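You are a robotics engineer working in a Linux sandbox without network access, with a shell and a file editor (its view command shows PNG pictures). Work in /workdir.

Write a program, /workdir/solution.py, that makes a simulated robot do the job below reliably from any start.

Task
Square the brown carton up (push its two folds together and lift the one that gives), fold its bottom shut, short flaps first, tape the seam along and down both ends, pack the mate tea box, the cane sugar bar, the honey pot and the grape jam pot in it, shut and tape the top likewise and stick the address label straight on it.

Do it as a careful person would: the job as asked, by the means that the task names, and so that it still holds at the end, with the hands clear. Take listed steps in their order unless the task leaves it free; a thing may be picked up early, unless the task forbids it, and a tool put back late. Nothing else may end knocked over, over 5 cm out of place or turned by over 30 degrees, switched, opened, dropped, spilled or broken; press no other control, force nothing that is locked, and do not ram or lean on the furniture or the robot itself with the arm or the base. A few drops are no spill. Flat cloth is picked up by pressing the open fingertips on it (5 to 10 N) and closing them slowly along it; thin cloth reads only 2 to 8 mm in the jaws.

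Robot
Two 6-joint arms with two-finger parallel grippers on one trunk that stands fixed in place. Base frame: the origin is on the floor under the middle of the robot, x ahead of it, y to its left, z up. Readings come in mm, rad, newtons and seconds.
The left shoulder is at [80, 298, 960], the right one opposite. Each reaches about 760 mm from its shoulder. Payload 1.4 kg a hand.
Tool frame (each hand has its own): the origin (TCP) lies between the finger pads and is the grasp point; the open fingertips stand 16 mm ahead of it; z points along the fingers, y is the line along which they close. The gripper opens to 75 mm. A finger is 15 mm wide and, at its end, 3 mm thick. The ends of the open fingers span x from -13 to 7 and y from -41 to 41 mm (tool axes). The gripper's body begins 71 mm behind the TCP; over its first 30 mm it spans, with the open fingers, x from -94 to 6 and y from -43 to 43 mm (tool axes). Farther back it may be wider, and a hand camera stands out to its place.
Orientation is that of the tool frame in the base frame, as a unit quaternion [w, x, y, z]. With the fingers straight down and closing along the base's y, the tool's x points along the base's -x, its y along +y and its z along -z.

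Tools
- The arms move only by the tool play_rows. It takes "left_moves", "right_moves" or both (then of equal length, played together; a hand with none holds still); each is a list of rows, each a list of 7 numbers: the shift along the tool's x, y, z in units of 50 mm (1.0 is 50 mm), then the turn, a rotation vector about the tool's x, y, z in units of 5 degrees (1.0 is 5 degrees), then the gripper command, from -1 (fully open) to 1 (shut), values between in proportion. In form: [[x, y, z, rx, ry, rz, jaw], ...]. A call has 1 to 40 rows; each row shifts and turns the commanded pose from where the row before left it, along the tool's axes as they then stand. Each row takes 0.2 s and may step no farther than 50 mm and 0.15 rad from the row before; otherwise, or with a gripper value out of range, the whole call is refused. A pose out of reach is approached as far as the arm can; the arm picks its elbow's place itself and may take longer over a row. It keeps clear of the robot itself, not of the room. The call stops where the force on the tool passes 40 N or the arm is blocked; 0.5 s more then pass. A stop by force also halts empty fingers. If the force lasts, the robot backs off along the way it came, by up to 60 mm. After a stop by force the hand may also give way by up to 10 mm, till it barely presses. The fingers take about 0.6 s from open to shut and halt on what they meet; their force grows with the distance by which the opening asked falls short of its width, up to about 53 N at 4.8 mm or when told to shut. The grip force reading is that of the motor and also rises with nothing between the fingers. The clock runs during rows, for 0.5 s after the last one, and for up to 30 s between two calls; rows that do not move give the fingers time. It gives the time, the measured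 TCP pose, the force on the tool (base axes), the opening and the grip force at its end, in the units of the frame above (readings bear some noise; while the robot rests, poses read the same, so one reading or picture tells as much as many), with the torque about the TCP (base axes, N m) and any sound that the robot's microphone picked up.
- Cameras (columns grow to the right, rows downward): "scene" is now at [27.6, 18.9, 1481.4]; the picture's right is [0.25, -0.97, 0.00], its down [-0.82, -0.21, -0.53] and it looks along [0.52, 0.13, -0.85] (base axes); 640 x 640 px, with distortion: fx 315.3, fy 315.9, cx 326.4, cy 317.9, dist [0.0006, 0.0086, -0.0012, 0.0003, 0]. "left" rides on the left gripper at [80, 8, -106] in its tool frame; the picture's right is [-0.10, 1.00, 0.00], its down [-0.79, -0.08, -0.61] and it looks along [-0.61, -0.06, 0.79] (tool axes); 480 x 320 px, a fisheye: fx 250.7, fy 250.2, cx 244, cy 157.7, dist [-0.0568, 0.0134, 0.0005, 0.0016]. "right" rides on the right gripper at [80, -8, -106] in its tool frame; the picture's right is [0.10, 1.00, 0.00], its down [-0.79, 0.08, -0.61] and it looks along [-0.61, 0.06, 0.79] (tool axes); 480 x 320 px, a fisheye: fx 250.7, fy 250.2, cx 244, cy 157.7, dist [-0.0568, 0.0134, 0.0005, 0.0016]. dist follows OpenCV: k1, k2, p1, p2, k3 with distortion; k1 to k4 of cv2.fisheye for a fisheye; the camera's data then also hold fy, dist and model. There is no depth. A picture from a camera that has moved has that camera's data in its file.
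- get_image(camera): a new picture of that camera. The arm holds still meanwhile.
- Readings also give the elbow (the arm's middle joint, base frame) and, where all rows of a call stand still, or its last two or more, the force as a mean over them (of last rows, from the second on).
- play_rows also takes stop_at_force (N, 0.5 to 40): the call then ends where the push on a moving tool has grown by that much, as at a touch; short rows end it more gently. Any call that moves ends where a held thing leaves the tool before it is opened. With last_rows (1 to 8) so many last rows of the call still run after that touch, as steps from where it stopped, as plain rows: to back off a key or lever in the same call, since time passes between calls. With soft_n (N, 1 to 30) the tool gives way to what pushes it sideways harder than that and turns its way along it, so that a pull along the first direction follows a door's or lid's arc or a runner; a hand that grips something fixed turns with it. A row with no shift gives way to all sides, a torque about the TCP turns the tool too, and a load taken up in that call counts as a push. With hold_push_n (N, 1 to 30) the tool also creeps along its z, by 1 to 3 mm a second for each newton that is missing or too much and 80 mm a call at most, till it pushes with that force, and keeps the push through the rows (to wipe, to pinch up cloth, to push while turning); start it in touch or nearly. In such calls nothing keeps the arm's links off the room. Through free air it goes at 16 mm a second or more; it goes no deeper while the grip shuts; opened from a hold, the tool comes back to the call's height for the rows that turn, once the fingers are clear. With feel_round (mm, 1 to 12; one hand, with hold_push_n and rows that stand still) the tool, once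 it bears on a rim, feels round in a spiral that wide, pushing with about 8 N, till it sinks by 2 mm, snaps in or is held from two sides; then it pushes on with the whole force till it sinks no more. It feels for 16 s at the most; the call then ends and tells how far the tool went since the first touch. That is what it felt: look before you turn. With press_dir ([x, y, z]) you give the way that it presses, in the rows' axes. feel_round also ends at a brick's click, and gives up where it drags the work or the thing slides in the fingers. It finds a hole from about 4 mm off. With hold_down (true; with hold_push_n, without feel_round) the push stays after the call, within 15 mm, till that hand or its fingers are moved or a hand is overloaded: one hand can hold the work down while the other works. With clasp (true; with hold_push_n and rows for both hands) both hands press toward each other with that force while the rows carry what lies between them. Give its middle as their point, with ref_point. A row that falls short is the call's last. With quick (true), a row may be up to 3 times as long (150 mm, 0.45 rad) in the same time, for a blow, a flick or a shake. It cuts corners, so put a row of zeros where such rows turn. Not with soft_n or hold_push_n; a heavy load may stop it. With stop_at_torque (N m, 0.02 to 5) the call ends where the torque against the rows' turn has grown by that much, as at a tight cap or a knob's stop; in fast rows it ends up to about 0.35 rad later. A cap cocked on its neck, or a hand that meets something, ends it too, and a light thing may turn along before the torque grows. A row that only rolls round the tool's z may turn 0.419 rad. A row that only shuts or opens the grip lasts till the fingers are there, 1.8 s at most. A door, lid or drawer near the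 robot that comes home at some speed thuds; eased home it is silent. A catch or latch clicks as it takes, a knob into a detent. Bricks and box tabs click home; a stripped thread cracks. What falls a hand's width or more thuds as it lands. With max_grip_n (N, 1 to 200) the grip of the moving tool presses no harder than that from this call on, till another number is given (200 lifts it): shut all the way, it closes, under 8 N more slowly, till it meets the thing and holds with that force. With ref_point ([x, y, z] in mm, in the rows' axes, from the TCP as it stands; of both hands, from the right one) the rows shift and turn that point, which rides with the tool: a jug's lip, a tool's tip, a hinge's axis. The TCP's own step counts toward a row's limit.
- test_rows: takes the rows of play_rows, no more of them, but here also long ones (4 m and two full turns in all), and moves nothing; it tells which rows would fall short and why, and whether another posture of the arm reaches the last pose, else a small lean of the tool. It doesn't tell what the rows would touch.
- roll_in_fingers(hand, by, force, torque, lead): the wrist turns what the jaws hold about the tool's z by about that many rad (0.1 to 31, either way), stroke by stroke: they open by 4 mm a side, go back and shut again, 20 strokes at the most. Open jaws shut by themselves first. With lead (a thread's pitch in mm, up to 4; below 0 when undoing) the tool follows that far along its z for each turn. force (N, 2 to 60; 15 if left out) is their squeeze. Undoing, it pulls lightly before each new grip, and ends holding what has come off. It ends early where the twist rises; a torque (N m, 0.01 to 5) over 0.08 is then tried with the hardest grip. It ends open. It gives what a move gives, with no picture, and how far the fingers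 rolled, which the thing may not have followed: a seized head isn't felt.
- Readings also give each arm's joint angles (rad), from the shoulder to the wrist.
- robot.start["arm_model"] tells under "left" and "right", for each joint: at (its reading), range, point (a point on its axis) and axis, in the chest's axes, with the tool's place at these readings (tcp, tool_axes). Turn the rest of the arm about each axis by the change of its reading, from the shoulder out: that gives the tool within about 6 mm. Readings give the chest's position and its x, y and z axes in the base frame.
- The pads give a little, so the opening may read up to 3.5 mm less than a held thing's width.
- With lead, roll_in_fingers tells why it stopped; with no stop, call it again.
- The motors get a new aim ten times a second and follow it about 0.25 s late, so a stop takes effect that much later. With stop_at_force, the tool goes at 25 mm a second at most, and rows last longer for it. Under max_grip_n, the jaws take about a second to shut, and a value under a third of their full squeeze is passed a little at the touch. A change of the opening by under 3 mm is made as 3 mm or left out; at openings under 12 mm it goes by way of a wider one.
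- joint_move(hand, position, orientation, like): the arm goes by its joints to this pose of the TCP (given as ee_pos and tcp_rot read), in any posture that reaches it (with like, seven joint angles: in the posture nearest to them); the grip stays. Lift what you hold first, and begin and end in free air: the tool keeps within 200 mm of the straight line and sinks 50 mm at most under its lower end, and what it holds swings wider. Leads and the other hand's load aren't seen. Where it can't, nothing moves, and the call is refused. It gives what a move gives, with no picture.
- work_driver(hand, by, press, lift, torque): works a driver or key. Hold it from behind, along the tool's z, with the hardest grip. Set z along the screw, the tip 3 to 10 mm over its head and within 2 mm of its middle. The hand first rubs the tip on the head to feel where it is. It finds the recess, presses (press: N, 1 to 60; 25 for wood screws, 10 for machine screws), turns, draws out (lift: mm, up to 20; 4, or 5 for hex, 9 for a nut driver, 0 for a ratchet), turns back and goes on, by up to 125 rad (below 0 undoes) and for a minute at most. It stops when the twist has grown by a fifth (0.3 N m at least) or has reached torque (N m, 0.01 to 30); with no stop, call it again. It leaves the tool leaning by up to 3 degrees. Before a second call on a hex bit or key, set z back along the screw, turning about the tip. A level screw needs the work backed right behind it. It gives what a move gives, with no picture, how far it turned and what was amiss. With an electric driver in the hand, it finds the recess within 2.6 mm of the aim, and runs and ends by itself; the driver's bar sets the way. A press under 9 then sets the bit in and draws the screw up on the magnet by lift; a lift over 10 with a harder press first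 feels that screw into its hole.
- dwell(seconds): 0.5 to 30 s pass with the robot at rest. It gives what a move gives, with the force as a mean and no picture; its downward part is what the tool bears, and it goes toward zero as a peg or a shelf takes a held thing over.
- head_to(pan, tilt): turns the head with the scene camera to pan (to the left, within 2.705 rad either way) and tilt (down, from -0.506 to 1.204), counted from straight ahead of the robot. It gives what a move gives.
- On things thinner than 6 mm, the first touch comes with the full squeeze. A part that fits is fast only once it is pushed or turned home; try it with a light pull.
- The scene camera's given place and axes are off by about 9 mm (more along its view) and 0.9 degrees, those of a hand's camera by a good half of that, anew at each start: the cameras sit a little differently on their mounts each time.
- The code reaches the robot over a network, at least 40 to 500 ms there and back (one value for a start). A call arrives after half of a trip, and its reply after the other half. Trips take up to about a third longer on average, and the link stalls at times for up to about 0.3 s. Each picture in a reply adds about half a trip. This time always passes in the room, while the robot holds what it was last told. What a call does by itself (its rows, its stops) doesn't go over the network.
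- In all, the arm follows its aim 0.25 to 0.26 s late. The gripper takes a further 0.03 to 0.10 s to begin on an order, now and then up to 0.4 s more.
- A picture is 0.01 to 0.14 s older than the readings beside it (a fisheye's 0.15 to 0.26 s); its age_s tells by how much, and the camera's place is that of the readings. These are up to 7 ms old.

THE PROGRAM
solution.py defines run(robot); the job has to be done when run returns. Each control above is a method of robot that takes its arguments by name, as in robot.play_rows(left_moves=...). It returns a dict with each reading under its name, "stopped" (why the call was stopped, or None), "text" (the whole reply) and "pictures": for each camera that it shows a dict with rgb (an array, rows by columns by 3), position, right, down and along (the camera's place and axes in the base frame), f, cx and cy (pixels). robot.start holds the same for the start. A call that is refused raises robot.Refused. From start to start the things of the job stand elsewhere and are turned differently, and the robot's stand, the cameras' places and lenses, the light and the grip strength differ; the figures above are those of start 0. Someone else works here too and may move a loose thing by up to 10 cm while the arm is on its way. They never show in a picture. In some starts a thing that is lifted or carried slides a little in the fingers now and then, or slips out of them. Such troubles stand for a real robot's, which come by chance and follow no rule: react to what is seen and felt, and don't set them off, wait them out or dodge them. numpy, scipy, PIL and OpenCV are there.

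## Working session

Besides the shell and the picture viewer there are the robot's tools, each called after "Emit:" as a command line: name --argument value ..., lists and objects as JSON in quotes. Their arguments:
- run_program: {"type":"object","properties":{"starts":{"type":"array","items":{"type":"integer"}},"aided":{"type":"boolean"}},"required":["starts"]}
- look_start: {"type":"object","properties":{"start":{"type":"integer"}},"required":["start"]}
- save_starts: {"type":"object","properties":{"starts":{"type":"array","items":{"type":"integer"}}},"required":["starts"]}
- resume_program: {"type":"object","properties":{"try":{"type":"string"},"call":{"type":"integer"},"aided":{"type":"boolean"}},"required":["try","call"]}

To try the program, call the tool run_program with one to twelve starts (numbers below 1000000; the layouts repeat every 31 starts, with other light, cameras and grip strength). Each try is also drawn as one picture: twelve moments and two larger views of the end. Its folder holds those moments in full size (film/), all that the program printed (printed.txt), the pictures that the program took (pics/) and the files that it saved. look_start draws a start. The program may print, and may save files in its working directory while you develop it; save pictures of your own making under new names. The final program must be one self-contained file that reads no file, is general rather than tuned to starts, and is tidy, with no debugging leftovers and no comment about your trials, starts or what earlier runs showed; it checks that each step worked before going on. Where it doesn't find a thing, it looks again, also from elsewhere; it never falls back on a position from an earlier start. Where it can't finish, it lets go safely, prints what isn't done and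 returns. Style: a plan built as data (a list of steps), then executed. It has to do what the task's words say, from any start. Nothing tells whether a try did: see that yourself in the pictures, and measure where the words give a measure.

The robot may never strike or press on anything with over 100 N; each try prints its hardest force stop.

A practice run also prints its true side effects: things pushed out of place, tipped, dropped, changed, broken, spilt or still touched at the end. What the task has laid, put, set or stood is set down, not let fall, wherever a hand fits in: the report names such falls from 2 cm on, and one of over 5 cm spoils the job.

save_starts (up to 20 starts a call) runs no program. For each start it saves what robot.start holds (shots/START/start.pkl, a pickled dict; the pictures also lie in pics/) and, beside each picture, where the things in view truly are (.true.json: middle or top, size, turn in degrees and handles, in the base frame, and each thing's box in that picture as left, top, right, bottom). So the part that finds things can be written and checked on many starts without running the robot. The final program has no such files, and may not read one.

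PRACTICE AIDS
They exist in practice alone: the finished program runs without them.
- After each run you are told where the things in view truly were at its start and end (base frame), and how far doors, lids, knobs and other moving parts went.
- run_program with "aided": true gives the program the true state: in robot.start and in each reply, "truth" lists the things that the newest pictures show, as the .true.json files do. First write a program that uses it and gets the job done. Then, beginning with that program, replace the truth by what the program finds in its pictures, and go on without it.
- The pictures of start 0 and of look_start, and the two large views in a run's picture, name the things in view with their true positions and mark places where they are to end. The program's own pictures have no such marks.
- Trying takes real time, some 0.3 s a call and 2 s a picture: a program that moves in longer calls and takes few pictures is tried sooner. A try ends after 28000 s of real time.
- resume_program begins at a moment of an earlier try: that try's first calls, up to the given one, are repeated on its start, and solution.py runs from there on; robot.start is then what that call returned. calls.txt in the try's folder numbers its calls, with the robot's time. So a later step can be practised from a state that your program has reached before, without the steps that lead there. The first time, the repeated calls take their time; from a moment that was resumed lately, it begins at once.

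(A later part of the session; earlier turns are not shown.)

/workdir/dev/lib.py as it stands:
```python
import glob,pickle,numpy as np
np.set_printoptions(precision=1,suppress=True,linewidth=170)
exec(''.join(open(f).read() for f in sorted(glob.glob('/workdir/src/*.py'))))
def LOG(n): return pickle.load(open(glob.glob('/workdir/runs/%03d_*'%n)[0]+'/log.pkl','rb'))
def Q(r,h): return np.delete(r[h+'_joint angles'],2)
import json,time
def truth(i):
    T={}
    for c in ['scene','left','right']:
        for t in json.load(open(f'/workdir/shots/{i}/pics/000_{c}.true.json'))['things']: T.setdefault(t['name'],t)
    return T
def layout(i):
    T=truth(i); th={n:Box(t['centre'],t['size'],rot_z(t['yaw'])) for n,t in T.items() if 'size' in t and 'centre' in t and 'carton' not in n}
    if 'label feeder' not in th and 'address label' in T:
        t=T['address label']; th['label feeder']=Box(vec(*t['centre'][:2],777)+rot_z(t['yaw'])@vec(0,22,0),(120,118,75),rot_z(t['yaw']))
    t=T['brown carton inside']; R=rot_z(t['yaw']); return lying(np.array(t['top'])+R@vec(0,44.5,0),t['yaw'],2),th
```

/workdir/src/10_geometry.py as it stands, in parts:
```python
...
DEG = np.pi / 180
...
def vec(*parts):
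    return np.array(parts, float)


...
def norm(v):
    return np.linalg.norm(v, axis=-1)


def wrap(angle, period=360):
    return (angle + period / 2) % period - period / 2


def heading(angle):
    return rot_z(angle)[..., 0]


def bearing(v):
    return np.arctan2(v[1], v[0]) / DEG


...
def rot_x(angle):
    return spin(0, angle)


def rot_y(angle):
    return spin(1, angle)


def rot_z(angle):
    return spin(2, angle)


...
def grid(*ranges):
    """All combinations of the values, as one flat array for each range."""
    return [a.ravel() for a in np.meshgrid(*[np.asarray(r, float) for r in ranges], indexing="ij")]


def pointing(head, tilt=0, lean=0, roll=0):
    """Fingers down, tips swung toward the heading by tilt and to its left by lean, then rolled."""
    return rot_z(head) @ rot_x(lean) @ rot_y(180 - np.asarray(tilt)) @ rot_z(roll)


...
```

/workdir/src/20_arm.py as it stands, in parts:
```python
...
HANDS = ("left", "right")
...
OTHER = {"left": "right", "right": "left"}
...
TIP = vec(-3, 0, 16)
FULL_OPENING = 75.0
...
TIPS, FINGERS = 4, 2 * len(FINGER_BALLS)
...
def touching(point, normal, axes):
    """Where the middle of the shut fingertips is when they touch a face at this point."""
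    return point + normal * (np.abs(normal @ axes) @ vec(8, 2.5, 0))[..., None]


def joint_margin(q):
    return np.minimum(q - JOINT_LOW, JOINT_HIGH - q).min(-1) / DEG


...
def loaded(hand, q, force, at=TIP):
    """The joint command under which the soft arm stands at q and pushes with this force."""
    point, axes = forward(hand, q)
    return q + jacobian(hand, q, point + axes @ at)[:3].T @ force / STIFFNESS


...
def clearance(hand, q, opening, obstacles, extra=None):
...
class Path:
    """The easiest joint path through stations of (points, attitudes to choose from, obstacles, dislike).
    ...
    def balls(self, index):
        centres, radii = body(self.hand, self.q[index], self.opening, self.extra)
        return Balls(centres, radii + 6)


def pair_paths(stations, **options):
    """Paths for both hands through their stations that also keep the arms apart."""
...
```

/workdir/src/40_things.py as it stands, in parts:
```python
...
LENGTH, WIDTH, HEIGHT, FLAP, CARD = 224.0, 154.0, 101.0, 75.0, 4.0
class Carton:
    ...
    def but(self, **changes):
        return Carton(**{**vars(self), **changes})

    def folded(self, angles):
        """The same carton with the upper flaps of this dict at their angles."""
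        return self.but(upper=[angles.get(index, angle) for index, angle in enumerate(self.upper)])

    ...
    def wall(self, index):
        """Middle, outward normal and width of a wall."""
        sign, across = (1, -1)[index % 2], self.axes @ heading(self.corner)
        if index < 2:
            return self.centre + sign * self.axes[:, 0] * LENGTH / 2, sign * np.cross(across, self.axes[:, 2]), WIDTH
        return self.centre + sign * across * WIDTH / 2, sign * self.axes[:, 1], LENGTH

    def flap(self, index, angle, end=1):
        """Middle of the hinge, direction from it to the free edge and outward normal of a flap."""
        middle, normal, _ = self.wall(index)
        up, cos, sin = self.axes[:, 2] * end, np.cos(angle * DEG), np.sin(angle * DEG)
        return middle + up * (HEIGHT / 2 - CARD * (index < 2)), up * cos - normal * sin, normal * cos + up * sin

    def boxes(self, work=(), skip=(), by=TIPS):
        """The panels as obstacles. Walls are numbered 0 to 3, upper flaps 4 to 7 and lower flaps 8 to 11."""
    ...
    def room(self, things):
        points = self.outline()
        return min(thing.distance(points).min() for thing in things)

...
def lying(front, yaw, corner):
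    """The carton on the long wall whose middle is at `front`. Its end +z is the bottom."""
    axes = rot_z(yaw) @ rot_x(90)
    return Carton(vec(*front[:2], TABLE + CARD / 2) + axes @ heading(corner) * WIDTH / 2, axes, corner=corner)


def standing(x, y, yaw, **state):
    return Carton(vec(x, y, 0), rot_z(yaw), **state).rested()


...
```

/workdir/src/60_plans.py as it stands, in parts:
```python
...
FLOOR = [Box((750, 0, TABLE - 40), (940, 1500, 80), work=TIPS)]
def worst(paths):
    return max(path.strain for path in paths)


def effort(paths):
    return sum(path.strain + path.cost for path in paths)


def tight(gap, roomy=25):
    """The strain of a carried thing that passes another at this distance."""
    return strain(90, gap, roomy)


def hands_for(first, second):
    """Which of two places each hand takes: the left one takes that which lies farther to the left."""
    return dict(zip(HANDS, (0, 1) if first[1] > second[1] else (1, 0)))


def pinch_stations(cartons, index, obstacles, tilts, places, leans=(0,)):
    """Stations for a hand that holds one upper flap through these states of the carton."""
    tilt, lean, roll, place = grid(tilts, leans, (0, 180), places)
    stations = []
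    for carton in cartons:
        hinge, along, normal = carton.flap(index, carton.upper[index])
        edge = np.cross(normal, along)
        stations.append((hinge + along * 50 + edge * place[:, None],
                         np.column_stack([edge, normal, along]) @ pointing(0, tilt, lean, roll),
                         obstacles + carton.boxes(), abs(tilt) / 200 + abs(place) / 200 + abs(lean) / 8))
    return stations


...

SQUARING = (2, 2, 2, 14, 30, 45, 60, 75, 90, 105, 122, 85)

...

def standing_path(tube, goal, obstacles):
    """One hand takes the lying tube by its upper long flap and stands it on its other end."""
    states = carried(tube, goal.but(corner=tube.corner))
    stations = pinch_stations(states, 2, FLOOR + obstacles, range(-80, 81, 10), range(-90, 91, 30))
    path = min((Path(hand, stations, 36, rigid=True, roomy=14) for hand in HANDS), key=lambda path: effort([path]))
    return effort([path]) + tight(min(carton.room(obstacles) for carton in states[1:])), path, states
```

```bash
cd /workdir; python3 - <<'EOF'
s=open('src/60_plans.py').read()
a=s.index('SQUARING ='); b=s.index('def standing_path')
s=s[:a]+'''SQUARING = (2, 2, 2, 14, 30, 45, 60, 75, 90, 106, 122, 85)


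def squaring_paths(flat, obstacles, slide, stopper):
    """One hand stops the first fold while the other lifts the second; the carton slides on by `slide`."""
    front, along, yaw = flat.wall(3)[0], flat.axes[:, 0], bearing(flat.axes[:, 0])
    shifts = slide * np.minimum(1, 1 - np.cos(np.maximum.accumulate(SQUARING) * DEG))
    states = [lying(front + along * shift, yaw, corner) for shift, corner in zip(shifts, SQUARING)]
    lean, roll, more = grid(range(-45, 46, 15), (90, 270), (-10, 0, 10))
    dislike = abs(lean) / 100 + abs(more) / 30
    options = []
    for offset in (0, -30, 30):
        stations = {hand: [] for hand in HANDS}
        for step, (carton, peak) in enumerate(zip(states, np.maximum.accumulate(SQUARING))):
            gap, high = ((18, 75), (18, 0), (0, 0))[min(step, 2)]
            aside, raised = carton.axes[:, 2] * offset + Z * high, min(1, carton.corner / 90) ** 2
            first = carton.wall(3)[0] - along * (LENGTH / 2 + gap + 3) + aside
            second = carton.wall(0)[0] + carton.axes @ heading(carton.corner) * (WIDTH / 2 - 22 * raised) + aside
            second += along * (gap + 4 + max(0, 22 * raised * np.cos(carton.corner * DEG)))
            panels = lying(carton.wall(3)[0], yaw, min(carton.corner, 102)).boxes(work=range(12), by=FINGERS)
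            stations[stopper].append((first, pointing(yaw, np.clip(peak - 58, 5, 46) + more, lean, roll),
                                      FLOOR + obstacles + panels, dislike))
            stations[OTHER[stopper]].append((second, pointing(yaw + 180, 3 + carton.corner / 12 + more, lean, roll),
                                             FLOOR + obstacles + carton.boxes(work=range(12), by=FINGERS), dislike))
        paths = pair_paths(stations, roomy=14)
        options.append((effort(paths.values()) + abs(offset) / 100, paths))
    cost, paths = min(options, key=lambda option: option[0])
    return cost + tight(min(carton.room(obstacles) for carton in states[4:]) + 3), paths, states


'''+s[b:]
open('src/60_plans.py','w').write(s)
EOF
cat > /tmp/t.py <<'EOF'
exec(open('/workdir/dev/lib.py').read())
for i in range(31):
    if i==13: continue
    flat,th=layout(i); o=list(th.values()); t=time.time()
    R=[squaring_paths(flat,o,slide,'left') for slide in (50,100,145)]; r=min(R,key=lambda r:r[0])
    print(i,*['%.1f'%x[0] for x in R],end=' | ')
    if r[0]>5:
      print('\n  room',[round(c.room(o)) for c in r[2]],{n:round(r[2][0].room([b])) for n,b in th.items() if r[2][0].room([b])<30})
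      for h,p in r[1].items():
        if p.strain>2: print('   ',h,joint_margin(p.q).round().astype(int),clearance(h,p.q,0,o).round().astype(int))
EOF
python3 /tmp/t.py
```

```text
0 1.7 1.5 1.1 | 1 1.5 1.5 1.5 | 2 3.1 1.4 3.8 | 3 4.3 1.6 1.6 | 4 46.7 35.5 5.2 | 
  room [2, 2, 2, 2, 23, 39, 38, 23, 1, 1, 1, 1] {'grape jam pot': 2, 'label feeder': 6}
5 1.1 1.2 1.4 | 6 31.4 1.6 1.6 | 7 2.5 1.2 1.2 | 8 2.8 1.4 1.5 | 9 1.8 1.3 1.4 | 10 2.5 2.5 2.5 | 11 6.7 3.7 4.3 | 12 3.2 3.2 3.6 | 14 6.0 1.8 1.7 | 15 38.1 2.0 2.0 | 16 1.2 1.2 1.3 | 17 3.4 2.1 2.1 | 18 29.0 2.1 1.6 | 19 31.1 1.2 1.1 | 20 31.9 2.4 2.1 | 21 1.1 1.1 1.5 | 22 28.2 3.2 3.3 | 23 2.9 1.5 1.5 | 24 1.1 1.2 1.7 | 25 2.9 2.5 2.5 | 26 1.7 1.2 2.9 | 27 1.1 1.1 2.7 | 28 1.6 1.2 1.3 | 29 1.4 1.3 1.3 | 30 1.1 1.1 1.2 | 
```

```bash
cd /workdir; cat >> src/60_plans.py <<'EOF'


def facing_flaps(carton, pair):
    """The short (0) or long (1) flap that each hand works on."""
    return {hand: 2 * pair + k for hand, k in hands_for(carton.wall(2 * pair)[0], carton.wall(2 * pair + 1)[0]).items()}


def shaping_paths(states, obstacles):
    """Each hand pinches a long flap, and together they take the carton through these states."""
    flaps = facing_flaps(states[-1], 1)
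    stations = {hand: pinch_stations(states, flaps[hand], FLOOR + obstacles, range(-45, 46, 15), (-80, -40, 0, 40, 80))
                for hand in HANDS}
    paths = pair_paths(stations, opening=36, rigid=True, roomy=16)
    return effort(paths.values()) + tight(min(carton.room(obstacles) for carton in states[1:]) + 3), paths, states


def slid(first, last):
    """The states of the standing carton as it slides from one place to another."""
    yaw, swing = bearing(first.axes[:, 0]), wrap(bearing(last.axes[:, 0]) - bearing(first.axes[:, 0]), 180)
    steps = int(max(abs(swing) / 18, norm(last.centre - first.centre) / 60, abs(last.corner - first.corner) / 22)) + 2
    return [first.but(centre=first.centre + (last.centre - first.centre) * vec(part, part, 0), axes=rot_z(yaw + swing * part),
                      corner=first.corner + (last.corner - first.corner) * part) for part in np.linspace(0, 1, steps)[1:]]


def short_flap_paths(carton, obstacles, deepest):
    """Both hands push the short flaps in, each with the pad of its outer finger."""
    angles = [0, 0] + list(np.linspace(15, deepest, 9))
    gaps = [0, 10] + [0] * 9
    flaps, stations = facing_flaps(carton, 0), {}
    tilt, lean, roll = grid(range(-10, 41, 10), range(-30, 31, 10), (90, 270))
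    for hand, index in flaps.items():
        inward = -carton.wall(index)[1]
        axes = pointing(bearing(inward), tilt, lean, roll)
        ahead = axes[:, :, 1] * np.sign(axes[:, :, 1] @ inward)[:, None] * 22
        stations[hand] = []
        for step, (angle, gap) in enumerate(zip(angles, gaps)):
            now = carton.folded({0: angle, 1: angle})
            hinge, along, normal = now.flap(index, angle)
            point = hinge + along * 58 + normal * (2 + gap) if step else hinge + along * 100 + normal * 14
            stations[hand].append((point + ahead, axes, obstacles + now.boxes(skip=[4 + index]),
                                   (lean / 20) ** 2 * 0.2 + ((tilt - angle / 4) / 20) ** 2 * 0.3))
    paths = pair_paths(stations, opening=44, roomy=10)
    for hand, path in paths.items():
        path.pushing = np.array([loaded(hand, q, -2 * carton.flap(flaps[hand], angle)[2] * (angle > 0))
                                 for q, angle in zip(path.q, angles)])
    return effort(paths.values()), paths


FIRST_FLAP = (0, 15, 30, 42, 50, 60, 72)
SECOND_FLAP = ((0, 30, 0), (0, 8, 0), (3, 0, 4), (12, 0, 7), (25, 0, 6), (40, 0, 4), (55, 0, 4), (70, 0, 4), (85, 0, 4),
               (92, 0, 6))


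def long_flap_paths(carton, obstacles, turner, first):
    """One hand turns the first long flap while the other keeps both short ones down and then pushes the second."""
    helper, second = OTHER[turner], first ^ 1
    away, level = carton.wall(second)[1], carton.folded({0: 90, 1: 90})
    swing, lean, roll = grid((0, 180), (0, 8, 16), (0, 180))
    head = bearing(carton.axes[:, 0]) + swing
    axes = pointing(head, np.where(roll, 46, 50), lean * np.sign(-heading(head + 90) @ away), roll)
    point = carton.place(z=HEIGHT / 2 - 10) + heading(head) * np.where(roll, 63, 78)[:, None]
    bridge = Path(helper, [(point + away * aside + Z * high, axes, obstacles, (roll == 0) * 0.5 + abs(lean - 8) / 30)
                           for aside, high in ((0, 110), (0, 35), (0, 0), (20, 0), (30, 110))], 10, rigid=True)
    stations = []
    for step, angle in enumerate(FIRST_FLAP):
        near = [bridge.balls(3)] if step < 4 else []
        near += [level.folded({second: a}).boxes()[4 + second] for a in (20, 40, 60, 80)] * (step == 4)
        now = level.folded({first: angle, second: 90 * (step > 4)})
        stations += pinch_stations([now], first, obstacles + near, (-70, -60, -50, 50, 60, 70), (-90, -80, 80, 90))
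    turn = Path(turner, stations, 24, rigid=True, roomy=10)
    tilt, lean, roll, place = grid((30, 45, 60), range(-45, 46, 15), range(0, 360, 45), range(-60, 61, 30))
    axes, stations = pointing(bearing(-away), tilt, lean, roll), []
    for angle, gap, _ in SECOND_FLAP:
        now = level.folded({first: 50, second: angle})
        hinge, along, normal = now.flap(second, angle)
        point = hinge + along * 62 + normal * (2 + gap) + carton.axes[:, 0] * place[:, None]
        stations.append((touching(point, normal, axes), axes, obstacles + [turn.balls(4)] + now.boxes(work=[4 + second]),
                         (lean / 30) ** 2 * 0.2 + ((tilt - 45) / 20) ** 2 * 0.3 + abs(place) / 200))
    push = Path(helper, stations, 0, rigid=True, roomy=10)
    return effort([bridge, turn, push]), bridge, turn, push, first
EOF
cat > /tmp/t.py <<'EOF'
exec(open('/workdir/dev/lib.py').read())
for low in (0,1):
  print('low',low)
  for x in (430,480,530):
    for y in (-60,0,60):
      yaw=bearing(vec(x-60,y-300))+5; c=standing(x,y,yaw,lower=[90*low]*4); t=time.time()
      s=short_flap_paths(c,FLOOR,130); out=[]
      for h in HANDS:
        for k in (2,3):
            r=long_flap_paths(c,FLOOR,h,k); out.append('%s%d b%d %.0f/%.0f/%.0f'%(h[0],k,r[1].picks[0],r[1].strain,r[2].strain,r[3].strain))
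      print(x,y,round(yaw),round(c.centre[2]),'short %.1f'%worst(s[1].values()),' | '.join(out),'%.1fs'%(time.time()-t))
EOF
python3 /tmp/t.py
```

```text
low 0
430 -60 -39 868 short 1.1 l2 b3 0/36/0 | l3 b1 0/27/989 | r2 b2 0/134/87 | r3 b2 0/415/30 1.1s
430 0 -34 868 short 1.1 l2 b3 0/36/0 | l3 b1 123/27/1261 | r2 b2 0/117/70 | r3 b2 0/541/31 1.0s
430 60 -28 868 short 121.4 l2 b3 0/32/0 | l3 b1 287/44/1530 | r2 b2 0/274/61 | r3 b2 0/673/28 1.1s
480 -60 -36 868 short 41.4 l2 b3 0/27/0 | l3 b1 0/41/1193 | r2 b0 76/154/104 | r3 b2 1/287/48 1.1s
480 0 -31 868 short 175.4 l2 b3 0/27/0 | l3 b1 178/63/1444 | r2 b2 0/127/72 | r3 b2 0/365/33 1.2s
480 60 -25 868 short 326.9 l2 b5 0/27/0 | l3 b1 341/76/1740 | r2 b2 0/282/62 | r3 b2 0/386/33 1.2s
530 -60 -32 868 short 255.8 l2 b2 1/27/0 | l3 b1 127/86/1331 | r2 b0 260/235/179 | r3 b4 202/157/39 1.0s
530 0 -28 868 short 275.8 l2 b4 1/27/0 | l3 b1 271/128/1565 | r2 b0 99/241/107 | r3 b4 1/333/31 1.0s
530 60 -22 868 short 350.5 l2 b5 51/27/0 | l3 b1 460/86/1783 | r2 b2 0/384/52 | r3 b2 0/490/31 1.0s
low 1
430 -60 -39 792 short 1.1 l2 b3 0/50/0 | l3 b3 0/52/850 | r2 b2 0/161/3 | r3 b2 0/327/33 1.5s
430 0 -34 792 short 1.1 l2 b3 0/50/0 | l3 b1 0/96/1142 | r2 b2 0/144/98 | r3 b2 0/466/27 1.5s
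430 60 -28 792 short 1.1 l2 b3 0/60/0 | l3 b1 117/113/1448 | r2 b2 0/243/68 | r3 b2 0/575/28 1.5s
480 -60 -36 792 short 1.1 l2 b3 0/28/0 | l3 b3 0/60/1042 | r2 b2 0/149/70 | r3 b2 0/278/48 1.3s
480 0 -31 792 short 1.1 l2 b3 0/35/0 | l3 b1 1/87/1334 | r2 b2 0/238/111 | r3 b2 0/317/33 1.3s
480 60 -25 792 short 158.9 l2 b3 1/35/0 | l3 b1 174/107/1506 | r2 b2 0/237/47 | r3 b2 0/369/27 1.3s
530 -60 -32 792 short 74.8 l2 b2 0/27/0 | l3 b1 47/47/1207 | r2 b0 97/225/114 | r3 b4 1/157/39 1.0s
530 0 -28 792 short 237.6 l2 b2 0/26/0 | l3 b1 135/116/1463 | r2 b2 0/328/101 | r3 b2 0/301/33 1.0s
530 60 -22 792 short 291.4 l2 b4 1/26/0 | l3 b1 297/113/1646 | r2 b2 0/327/39 | r3 b2 0/447/31 1.0s
```

```bash
cd /workdir; cat > /tmp/t.py <<'EOF'
exec(open('/workdir/dev/lib.py').read())
for low,x,y,yaw in ((0,453,-18,-53),(0,440,-30,-37),(1,440,-30,-37)):
      c=standing(x,y,yaw,lower=[90*low]*4); r=long_flap_paths(c,FLOOR,'left',2); _,b,t,p,k=r
      print(np.c_[tuple(grid((-70, -60, -50, 50, 60, 70),(0,),(0,180),(-90, -80, 80, 90)))][t.picks[0]],joint_margin(t.q).round())
      lv=c.folded({0:90,1:90})
      for q,ang in zip(t.q,FIRST_FLAP):
          print(ang,[int(clearance('left',q,24,[x])) for x in lv.folded({2:ang,3:90*(ang>50)}).boxes()[:8]],int(clearance('left',q,24,[b.balls(3)])),int(clearance('left',q,24,[lv.folded({3:a}).boxes()[7] for a in (20,40,60,80)])))
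EOF
python3 /tmp/t.py; cat runs/046*/out.txt | cut -c1-200
```

```text
[ 70.   0.   0. -90.] [44. 37. 30. 25. 22. 19.  8.]
0 [200, 44, 43, 138, 137, 44, 7, 119] -17 67
15 [200, 39, 43, 119, 135, 39, 7, 93] -35 51
30 [175, 31, 42, 98, 132, 31, 7, 62] -25 32
42 [146, 22, 42, 78, 129, 23, 7, 39] -36 15
50 [126, 15, 42, 64, 126, 17, 7, 33] -31 6
60 [100, 6, 42, 48, 100, 8, 7, 15] -18 5
72 [69, -4, 42, 30, 69, -2, 7, 2] -4 2
[ 70.   0.   0. -90.] [31. 29. 27. 25. 24. 23. 14.]
0 [156, 44, 43, 138, 137, 44, 7, 119] -10 67
15 [155, 39, 43, 119, 135, 39, 7, 93] -10 51
30 [150, 31, 42, 98, 132, 31, 7, 62] -12 32
42 [127, 22, 42, 78, 127, 23, 7, 39] -9 15
50 [109, 15, 42, 64, 109, 17, 7, 33] -7 6
60 [84, 6, 42, 48, 84, 8, 7, 15] -1 5
72 [51, -4, 42, 30, 51, -2, 7, 2] 2 2
[ 60.   0.   0. -90.] [31. 29. 28. 28. 28. 26.  9.]
0 [151, 45, 44, 141, 137, 45, 7, 119] -17 68
15 [145, 40, 44, 121, 134, 40, 7, 90] -18 51
30 [121, 32, 43, 98, 121, 32, 7, 54] -20 31
42 [94, 25, 43, 76, 94, 23, 7, 25] -15 12
50 [74, 18, 43, 60, 74, 17, 7, 13] -15 1
60 [47, 8, 43, 40, 47, 9, 7, 15] -12 -1
72 [19, -3, 19, 16, 19, -1, 7, 0] -8 -4
0.0 2.707655451557267 [ 60.   0. -90.] [46, 43, 35, 21, 1, 11, 2]
#168 bridge C[446 -17 866] yaw -54 up [ 0  0 57] corner 87 U[90 94 -2  1] L[0 0 1 1] l[461  99 971] F[-0.4 -0.   0.4] r[417  31 920] F[-2.6 -1.  -2. ]
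#170 42 C[448 -17 866] yaw -54 up [ 0  0 57] corner 88 U[93 98 38  1] L[ 0  0  1 -1] l[432  79 961] F[ 4.9 -1.4 -9.7] r[413  26 916] F[-2.   0.1 -1.4]
#173 out C[451 -16 866] yaw -54 up [ 0  0 57] corner 87 U[89 84 48  0] L[ 0  0  4 -1] l[428  76 954] F[ 1.4 -0.1 -8.1]
right 3 strain 0.2 [45.  0.  0.  0.]
#177 40 C[459 -12 869] yaw -51 up [-1  1 57] corner 88 U[89 85 49  7] L[0 0 4 0] l[429  78 953] F[-0.5 -4.  -9.4] r[393 -54 937] F[ 3.7  3.  -0.4]
```

```bash
cd /workdir; python3 - <<'EOF'
s=open('src/60_plans.py').read()
a=s.index('def long_flap_paths')
s=s[:a]+'''def long_flap_paths(carton, obstacles, turner, first, swing, roll):
    """One hand turns the first long flap while the other keeps both short ones down and then pushes the second."""
    helper, second = OTHER[turner], first ^ 1
    away, level = carton.wall(second)[1], carton.folded({0: 90, 1: 90})
    head, lean = bearing(carton.axes[:, 0]) + swing, vec(0, 8, 16)
    axes = pointing(head, 46 if roll else 50, lean * np.sign(-heading(head + 90) @ away), roll)
    point = carton.place(z=HEIGHT / 2 - 10) + heading(head) * (63 if roll else 78)
    bridge = Path(helper, [(point + away * aside + Z * high, axes, obstacles, abs(lean - 8) / 30)
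                           for aside, high in ((0, 110), (0, 35), (0, 0), (20, 0), (30, 110))], 10, rigid=True)
    stations = []
    for step, angle in enumerate(FIRST_FLAP):
        near = [bridge.balls(3)] if step < 4 else []
        near += [level.folded({second: a}).boxes()[4 + second] for a in (20, 40, 60, 80)] * (step == 4)
        now = level.folded({first: angle, second: 90 * (step > 4)})
        stations += pinch_stations([now], first, obstacles + near, (-70, -60, -50, 50, 60, 70), (-90, -80, 80, 90),
                                   skip=[4 + first])
    turn = Path(turner, stations, 6, rigid=True, roomy=10)
'''+s[s.index("    tilt, lean, roll, place = grid((30, 45, 60)"):]
s=s.replace("def pinch_stations(cartons, index, obstacles, tilts, places, leans=(0,)):","def pinch_stations(cartons, index, obstacles, tilts, places, skip=()):")
s=s.replace("tilt, lean, roll, place = grid(tilts, leans, (0, 180), places)","tilt, roll, place = grid(tilts, (0, 180), places)").replace("pointing(0, tilt, lean, roll),\n                         obstacles + carton.boxes(), abs(tilt) / 200 + abs(place) / 200 + abs(lean) / 8))","pointing(0, tilt, 0, roll),\n                         obstacles + carton.boxes(skip=skip), abs(tilt) / 200 + abs(place) / 200))")
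s=s.replace("FIRST_FLAP = (0, 15, 30, 42, 50, 60, 72)","FIRST_FLAP = (0, 15, 30, 42, 50, 60, 68)").replace("grid(range(-10, 41, 10), range(-30, 31, 10), (90, 270))","grid(range(-30, 41, 10), range(-30, 31, 10), (90, 270))")
open('src/60_plans.py','w').write(s)
EOF
cat > src/62_gun_plans.py <<'EOF'
# ---------------------------------------------------------------- ways of handling the tape gun
# The gun's frame has its origin in the roller, x away from the handle and y toward the roll.

ROLLER, HUB = 12.0, vec(-115, 55, 0)
GUN_BALLS = np.array([(*(HUB + heading(angle) * 30 + Z * side), 24) for angle in range(0, 360, 60) for side in (-6, 6)]
                     + [(x, 24.5, 0, 16) for x in range(-285, -180, 25)] + [(-50, 18, z, 14) for z in (-14, 14)])
END = LENGTH / 2 + CARD / 2
TOP = HEIGHT / 2 + CARD
TAIL = 58.0


class GunGrip:
    """How the right hand holds the gun: the hand's axes in the gun's frame, and the gun's parts in the hand's."""

    weight = 4.6

    def __init__(self, along, tilt, roll):
        self.tip, self.axes = vec(along, 24.5, -16), pointing(0, tilt, 0, roll)
        self.at, self.centre = self.in_hand(vec(0, 0, 0)), self.in_hand(vec(-128, 45, 0))
        self.balls = np.column_stack([self.in_hand(GUN_BALLS[:, :3]), GUN_BALLS[:, 3]])

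    def in_hand(self, points):
        return (points - self.tip) @ self.axes + TIP


CARRYING_GRIP, TAPING_GRIP = GunGrip(-205, 15, 0), GunGrip(-192, 10, 180)


def gun_axes(carton, pitch):
    """The gun upright over the seam, its roller lower than its handle by `pitch`."""
    return rot_z(bearing(carton.axes[:, 0])) @ rot_y(pitch) @ rot_x(90)


STROKE = ((END + 55, TOP + 45, 80), (END + 45, TOP - TAIL, 86), (END + ROLLER, TOP - TAIL, 86), (END + ROLLER, TOP, 86),
          (END - 10, TOP + ROLLER, 75), (30, TOP + ROLLER, 66), (-40, TOP + ROLLER, 50), (-END + 10, TOP + ROLLER, 38),
          (-END - 2 * ROLLER, TOP, 35), (-END - ROLLER, TOP - TAIL, 35), (-END - ROLLER, TOP - TAIL, 65),
          (-END - 40, TOP + 40, 55))


def taping_paths(carton, obstacles):
    """The gun's stroke, the left hand's hold across the seam at its start, and its hold beside it at its end."""
    shut, grip = carton.folded(dict.fromkeys(range(4), 90)), TAPING_GRIP
    near, more = obstacles + shut.boxes(work=range(4, 8)), vec(-8, -4, 0, 4, 8)
    stroke = Path("right", [(shut.place(x, 0, z), gun_axes(shut, pitch + more) @ grip.axes, near, abs(more) / 10)
                            for x, z, pitch in STROKE], 22, grip.at, grip.balls, stride=50, roomy=10)
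    tilt, roll = grid((10, 20, 30, 40), (0, 180))
    axes, clear = pointing(bearing(shut.axes[:, 0]), tilt, 0, roll), [stroke.balls(step) for step in range(6)]
    across = Path("left", [(shut.place(-78, 0, TOP + high), axes, near + clear, abs(tilt - 30) / 30)
                           for high in (85, 45, 20, 2)], FULL_OPENING, rigid=True, roomy=30)
    tilt, lean, roll, place = grid(range(0, 46, 15), range(-45, 1, 15), range(-135, 181, 45), range(-30, 71, 25))
    axes, clear = pointing(bearing(shut.axes[:, 0]), tilt, lean, roll), [stroke.balls(step) for step in range(7, 11)]
    beside = Path("left", [(shut.place(place, 50, TOP + high), axes, near + clear, abs(lean) / 100 + tilt / 150)
                           for high in (45, 2)], 0, rigid=True, roomy=35)
    return effort([stroke, across, beside]), stroke, across, beside
EOF
cat > /tmp/t.py <<'EOF'
exec(open('/workdir/dev/lib.py').read())
for x,y in ((410,-40),(410,20),(440,-70),(440,-20),(440,30),(470,-40),(470,10),(500,-40)):
  for dy in (-10,-3,4,11):
    yaw=bearing(vec(x-60,y-300))+dy; out=[]
    for low in (0,1):
      c=standing(x,y,yaw,lower=[90*low]*4)
      s=short_flap_paths(c,FLOOR,130); L=[long_flap_paths(c,FLOOR,'left',2,sw,ro) for sw,ro in ((180,0),(180,180))]; T=taping_paths(c,FLOOR)
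      out.append('S%3.0f L %s T %s'%(worst(s[1].values()),' '.join('%3.0f'%worst(r[1:4]) for r in L),' '.join('%3.0f'%p.strain for p in T[1:])))
    print(x,y,round(yaw),' | '.join(out))
EOF
time python3 /tmp/t.py
```

```text
410 -40 -54 S  1 L   0   0 T   2  26  25 | S  1 L  26  26 T  24  26   3
410 -40 -47 S  1 L   1  41 T  32  27  23 | S  1 L   1   1 T  32  27   2
410 -40 -40 S  1 L 142 146 T  40  27   2 | S  1 L  69   0 T  40  27   1
410 -40 -33 S  1 L 269 294 T  44  25   1 | S  1 L 180  78 T  44  25   1
410 20 -49 S  1 L   0   0 T  36  25  28 | S  1 L  26  26 T  35  25  25
410 20 -42 S  1 L  80 108 T  43  27  24 | S  1 L  26  26 T  42  27  25
410 20 -35 S  1 L 261 301 T  49  26   2 | S  1 L  78  50 T  49  26   2
410 20 -28 S  1 L 447 423 T  52  25   1 | S  1 L 204 267 T  52  25   1
440 -70 -54 S  1 L   1   1 T   0  26  26 | S  1 L   1   1 T   0  26   2
440 -70 -47 S  1 L 126 136 T   0  27   2 | S  1 L  58   0 T   0  27   2
440 -70 -40 S  1 L 261 303 T   0  27   2 | S  1 L 166  71 T   0  27   1
440 -70 -33 S  1 L 406 427 T   0  25   1 | S  1 L 269 196 T   0  25   1
440 -20 -50 S  1 L  42  44 T   0  26  25 | S  1 L  23  23 T   0  26   2
440 -20 -43 S  1 L 181 310 T   1  27   2 | S  1 L  42   1 T   1  27   2
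440 -20 -36 S  1 L 422 344 T   1  27   2 | S  1 L 163 148 T   1  27   1
440 -20 -29 S  1 L 469 430 T   0  25   1 | S  1 L 281 318 T   0  25   1
440 30 -45 S  1 L 222 188 T   2  26  24 | S  1 L  26  26 T   2  26  24
440 30 -38 S  1 L 282 316 T  23  27   3 | S  1 L  42 178 T   3  27   3
440 30 -31 S  1 L 434 359 T   2  27   2 | S  1 L 222 244 T   2  27   2
440 30 -24 S  1 L 482 471 T   2  25   1 | S  1 L 369 328 T   2  25   1
470 -40 -50 S  1 L 180 245 T   0  26  26 | S  1 L   1   1 T   0  26   2
470 -40 -43 S  1 L 380 371 T   0  27   2 | S  1 L 113 161 T   0  27   2
470 -40 -36 S  1 L 498 401 T   0  27   2 | S  1 L 236 291 T   0  27   1
470 -40 -29 S  1 L 537 451 T   0  25   1 | S  1 L 422 369 T   0  25   1
470 10 -45 S  1 L 236 277 T   0  26  26 | S  1 L  23 141 T   0  26   2
470 10 -38 S  1 L 388 369 T   0  27   2 | S  1 L 278 211 T   0  27   2
470 10 -31 S  1 L 442 487 T   0  27   2 | S  1 L 331 327 T   0  27   2
470 10 -24 S  2 L 514 596 T   0  25   1 | S  1 L 433 440 T   0  25   1
500 -40 -48 S  1 L 352 302 T   0  26  27 | S  1 L  97 184 T   0  26   2
500 -40 -41 S  1 L 411 422 T   0  27   2 | S  1 L 299 275 T   0  27   2
500 -40 -34 S  1 L 488 534 T   0  27   2 | S  1 L 376 377 T   0  27   1
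500 -40 -27 S 24 L 551 637 T   0  26   1 | S  1 L 471 484 T   0  26   1
real	2m24.845s
user	2m16.054s
sys	0m8.867s
```

```bash
cd /workdir; sed -i 's/(END - 10, TOP + ROLLER, 75), (30, TOP + ROLLER, 66)/(END - 10, TOP + ROLLER, 80), (40, TOP + ROLLER, 80)/' src/62_gun_plans.py; cat > /tmp/t.py <<'EOF'
import sys
exec(open('/workdir/dev/lib.py').read())
low=int(sys.argv[1])
for x in (410,450,490):
 for y in (-70,-10,50,110):
  out=[]
  for yaw in (-55,-70,-85,-100):
      c=standing(x,y,yaw,lower=[90*low]*4)
      L=[long_flap_paths(c,FLOOR,'left',2,180,ro) for ro in (180,)]
      out.append('%s'%(' '.join('%3.0f/%2.0f/%3.0f'%tuple(p.strain for p in r[1:4]) for r in L)))
  print(low,x,y,' | '.join(out))
for x,y,dy in ((440,-40,4),(460,30,4)):
  T=taping_paths(standing(x,y,bearing(vec(x-60,y-300))+dy,lower=[90*low]*4),FLOOR); print([round(p.strain,1) for p in T[1:]],T[1].picks)
EOF
export OMP_NUM_THREADS=1 OPENBLAS_NUM_THREADS=1; python3 /tmp/t.py 0 > /tmp/o0 & python3 /tmp/t.py 1 > /tmp/o1; wait; cat /tmp/o0 /tmp/o1
```

```text
0 410 -70   0/ 0/  0 |   0/ 0/  0 |   1/ 0/  0 | 179/ 0/  0
0 410 -10   1/ 0/  0 |   0/ 0/  0 |  80/ 0/  0 | 254/ 0/  0
0 410 50   1/ 1/  0 |   0/ 1/  0 | 151/ 0/  0 | 312/55/  2
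0 410 110   1/28/  0 |  42/ 0/  0 | 206/ 0/  0 | 357/55/  2
0 450 -70  41/ 0/  0 |   0/ 0/  0 |   0/ 0/  0 | 151/ 1/  0
0 450 -10   0/ 0/  0 |   0/ 0/  0 |  48/ 0/  0 | 224/60/  2
0 450 50  42/ 0/  0 |   0/ 0/  0 | 119/ 0/  0 | 282/55/  2
0 450 110 178/ 1/  0 |   1/ 0/  0 | 175/ 0/  0 | 328/55/  2
0 490 -70 263/ 0/  0 |   1/ 0/  0 |   0/ 0/  0 | 129/232/  1
0 490 -10 150/ 0/  0 |   0/ 0/  0 |  41/ 0/  0 | 199/154/  1
0 490 50 279/ 0/  0 |   1/ 0/  0 |  90/ 0/  0 | 255/71/  2
0 490 110 390/ 0/  0 | 132/ 0/  0 | 146/ 1/  0 | 301/134/  2
[np.float64(0.8), np.float64(0.9), np.float64(1.6)] [2, 2, 2, 2, 2, 2, 2, 2, 4, 4, 1, 2]
[np.float64(0.4), np.float64(0.9), np.float64(2.4)] [2, 2, 2, 2, 2, 2, 2, 2, 3, 3, 1, 2]
1 410 -70   0/ 1/  0 |   0/26/  0 |   1/ 1/  0 | 179/ 0/  0
1 410 -10   0/26/  0 |   0/28/  0 |  80/ 1/  0 | 254/ 0/  0
1 410 50   0/73/  2 |   0/68/  2 | 151/ 0/  0 | 312/ 0/  0
1 410 110   0/71/  2 |  42/55/  2 | 206/ 0/  0 | 357/ 1/  0
1 450 -70   0/ 0/  0 |   0/ 1/  0 |   0/ 0/  0 | 151/ 1/  0
1 450 -10   0/26/  0 |   0/26/  0 |  48/ 0/  0 | 224/ 1/  0
1 450 50   1/28/  0 |   0/28/  0 | 119/ 0/  0 | 282/55/  2
1 450 110   1/55/  2 |   1/ 1/  0 | 175/ 0/  0 | 328/55/  2
1 490 -70   0/ 0/  0 |   0/ 0/  0 |   0/ 0/  0 | 129/200/  0
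1 490 -10   1/ 1/  0 |   0/ 1/  0 |  41/ 0/  0 | 199/155/  2
1 490 50  83/26/  0 |   0/ 1/  0 |  90/ 0/  0 | 255/50/  1
1 490 110 227/28/  0 |   1/ 0/  0 | 146/ 0/  0 | 301/66/  2
[np.float64(0.8), np.float64(0.9), np.float64(1.2)] [2, 2, 2, 2, 2, 2, 2, 2, 4, 4, 1, 2]
[np.float64(0.4), np.float64(0.9), np.float64(1.6)] [2, 2, 2, 2, 2, 2, 2, 2, 4, 3, 1, 2]
```

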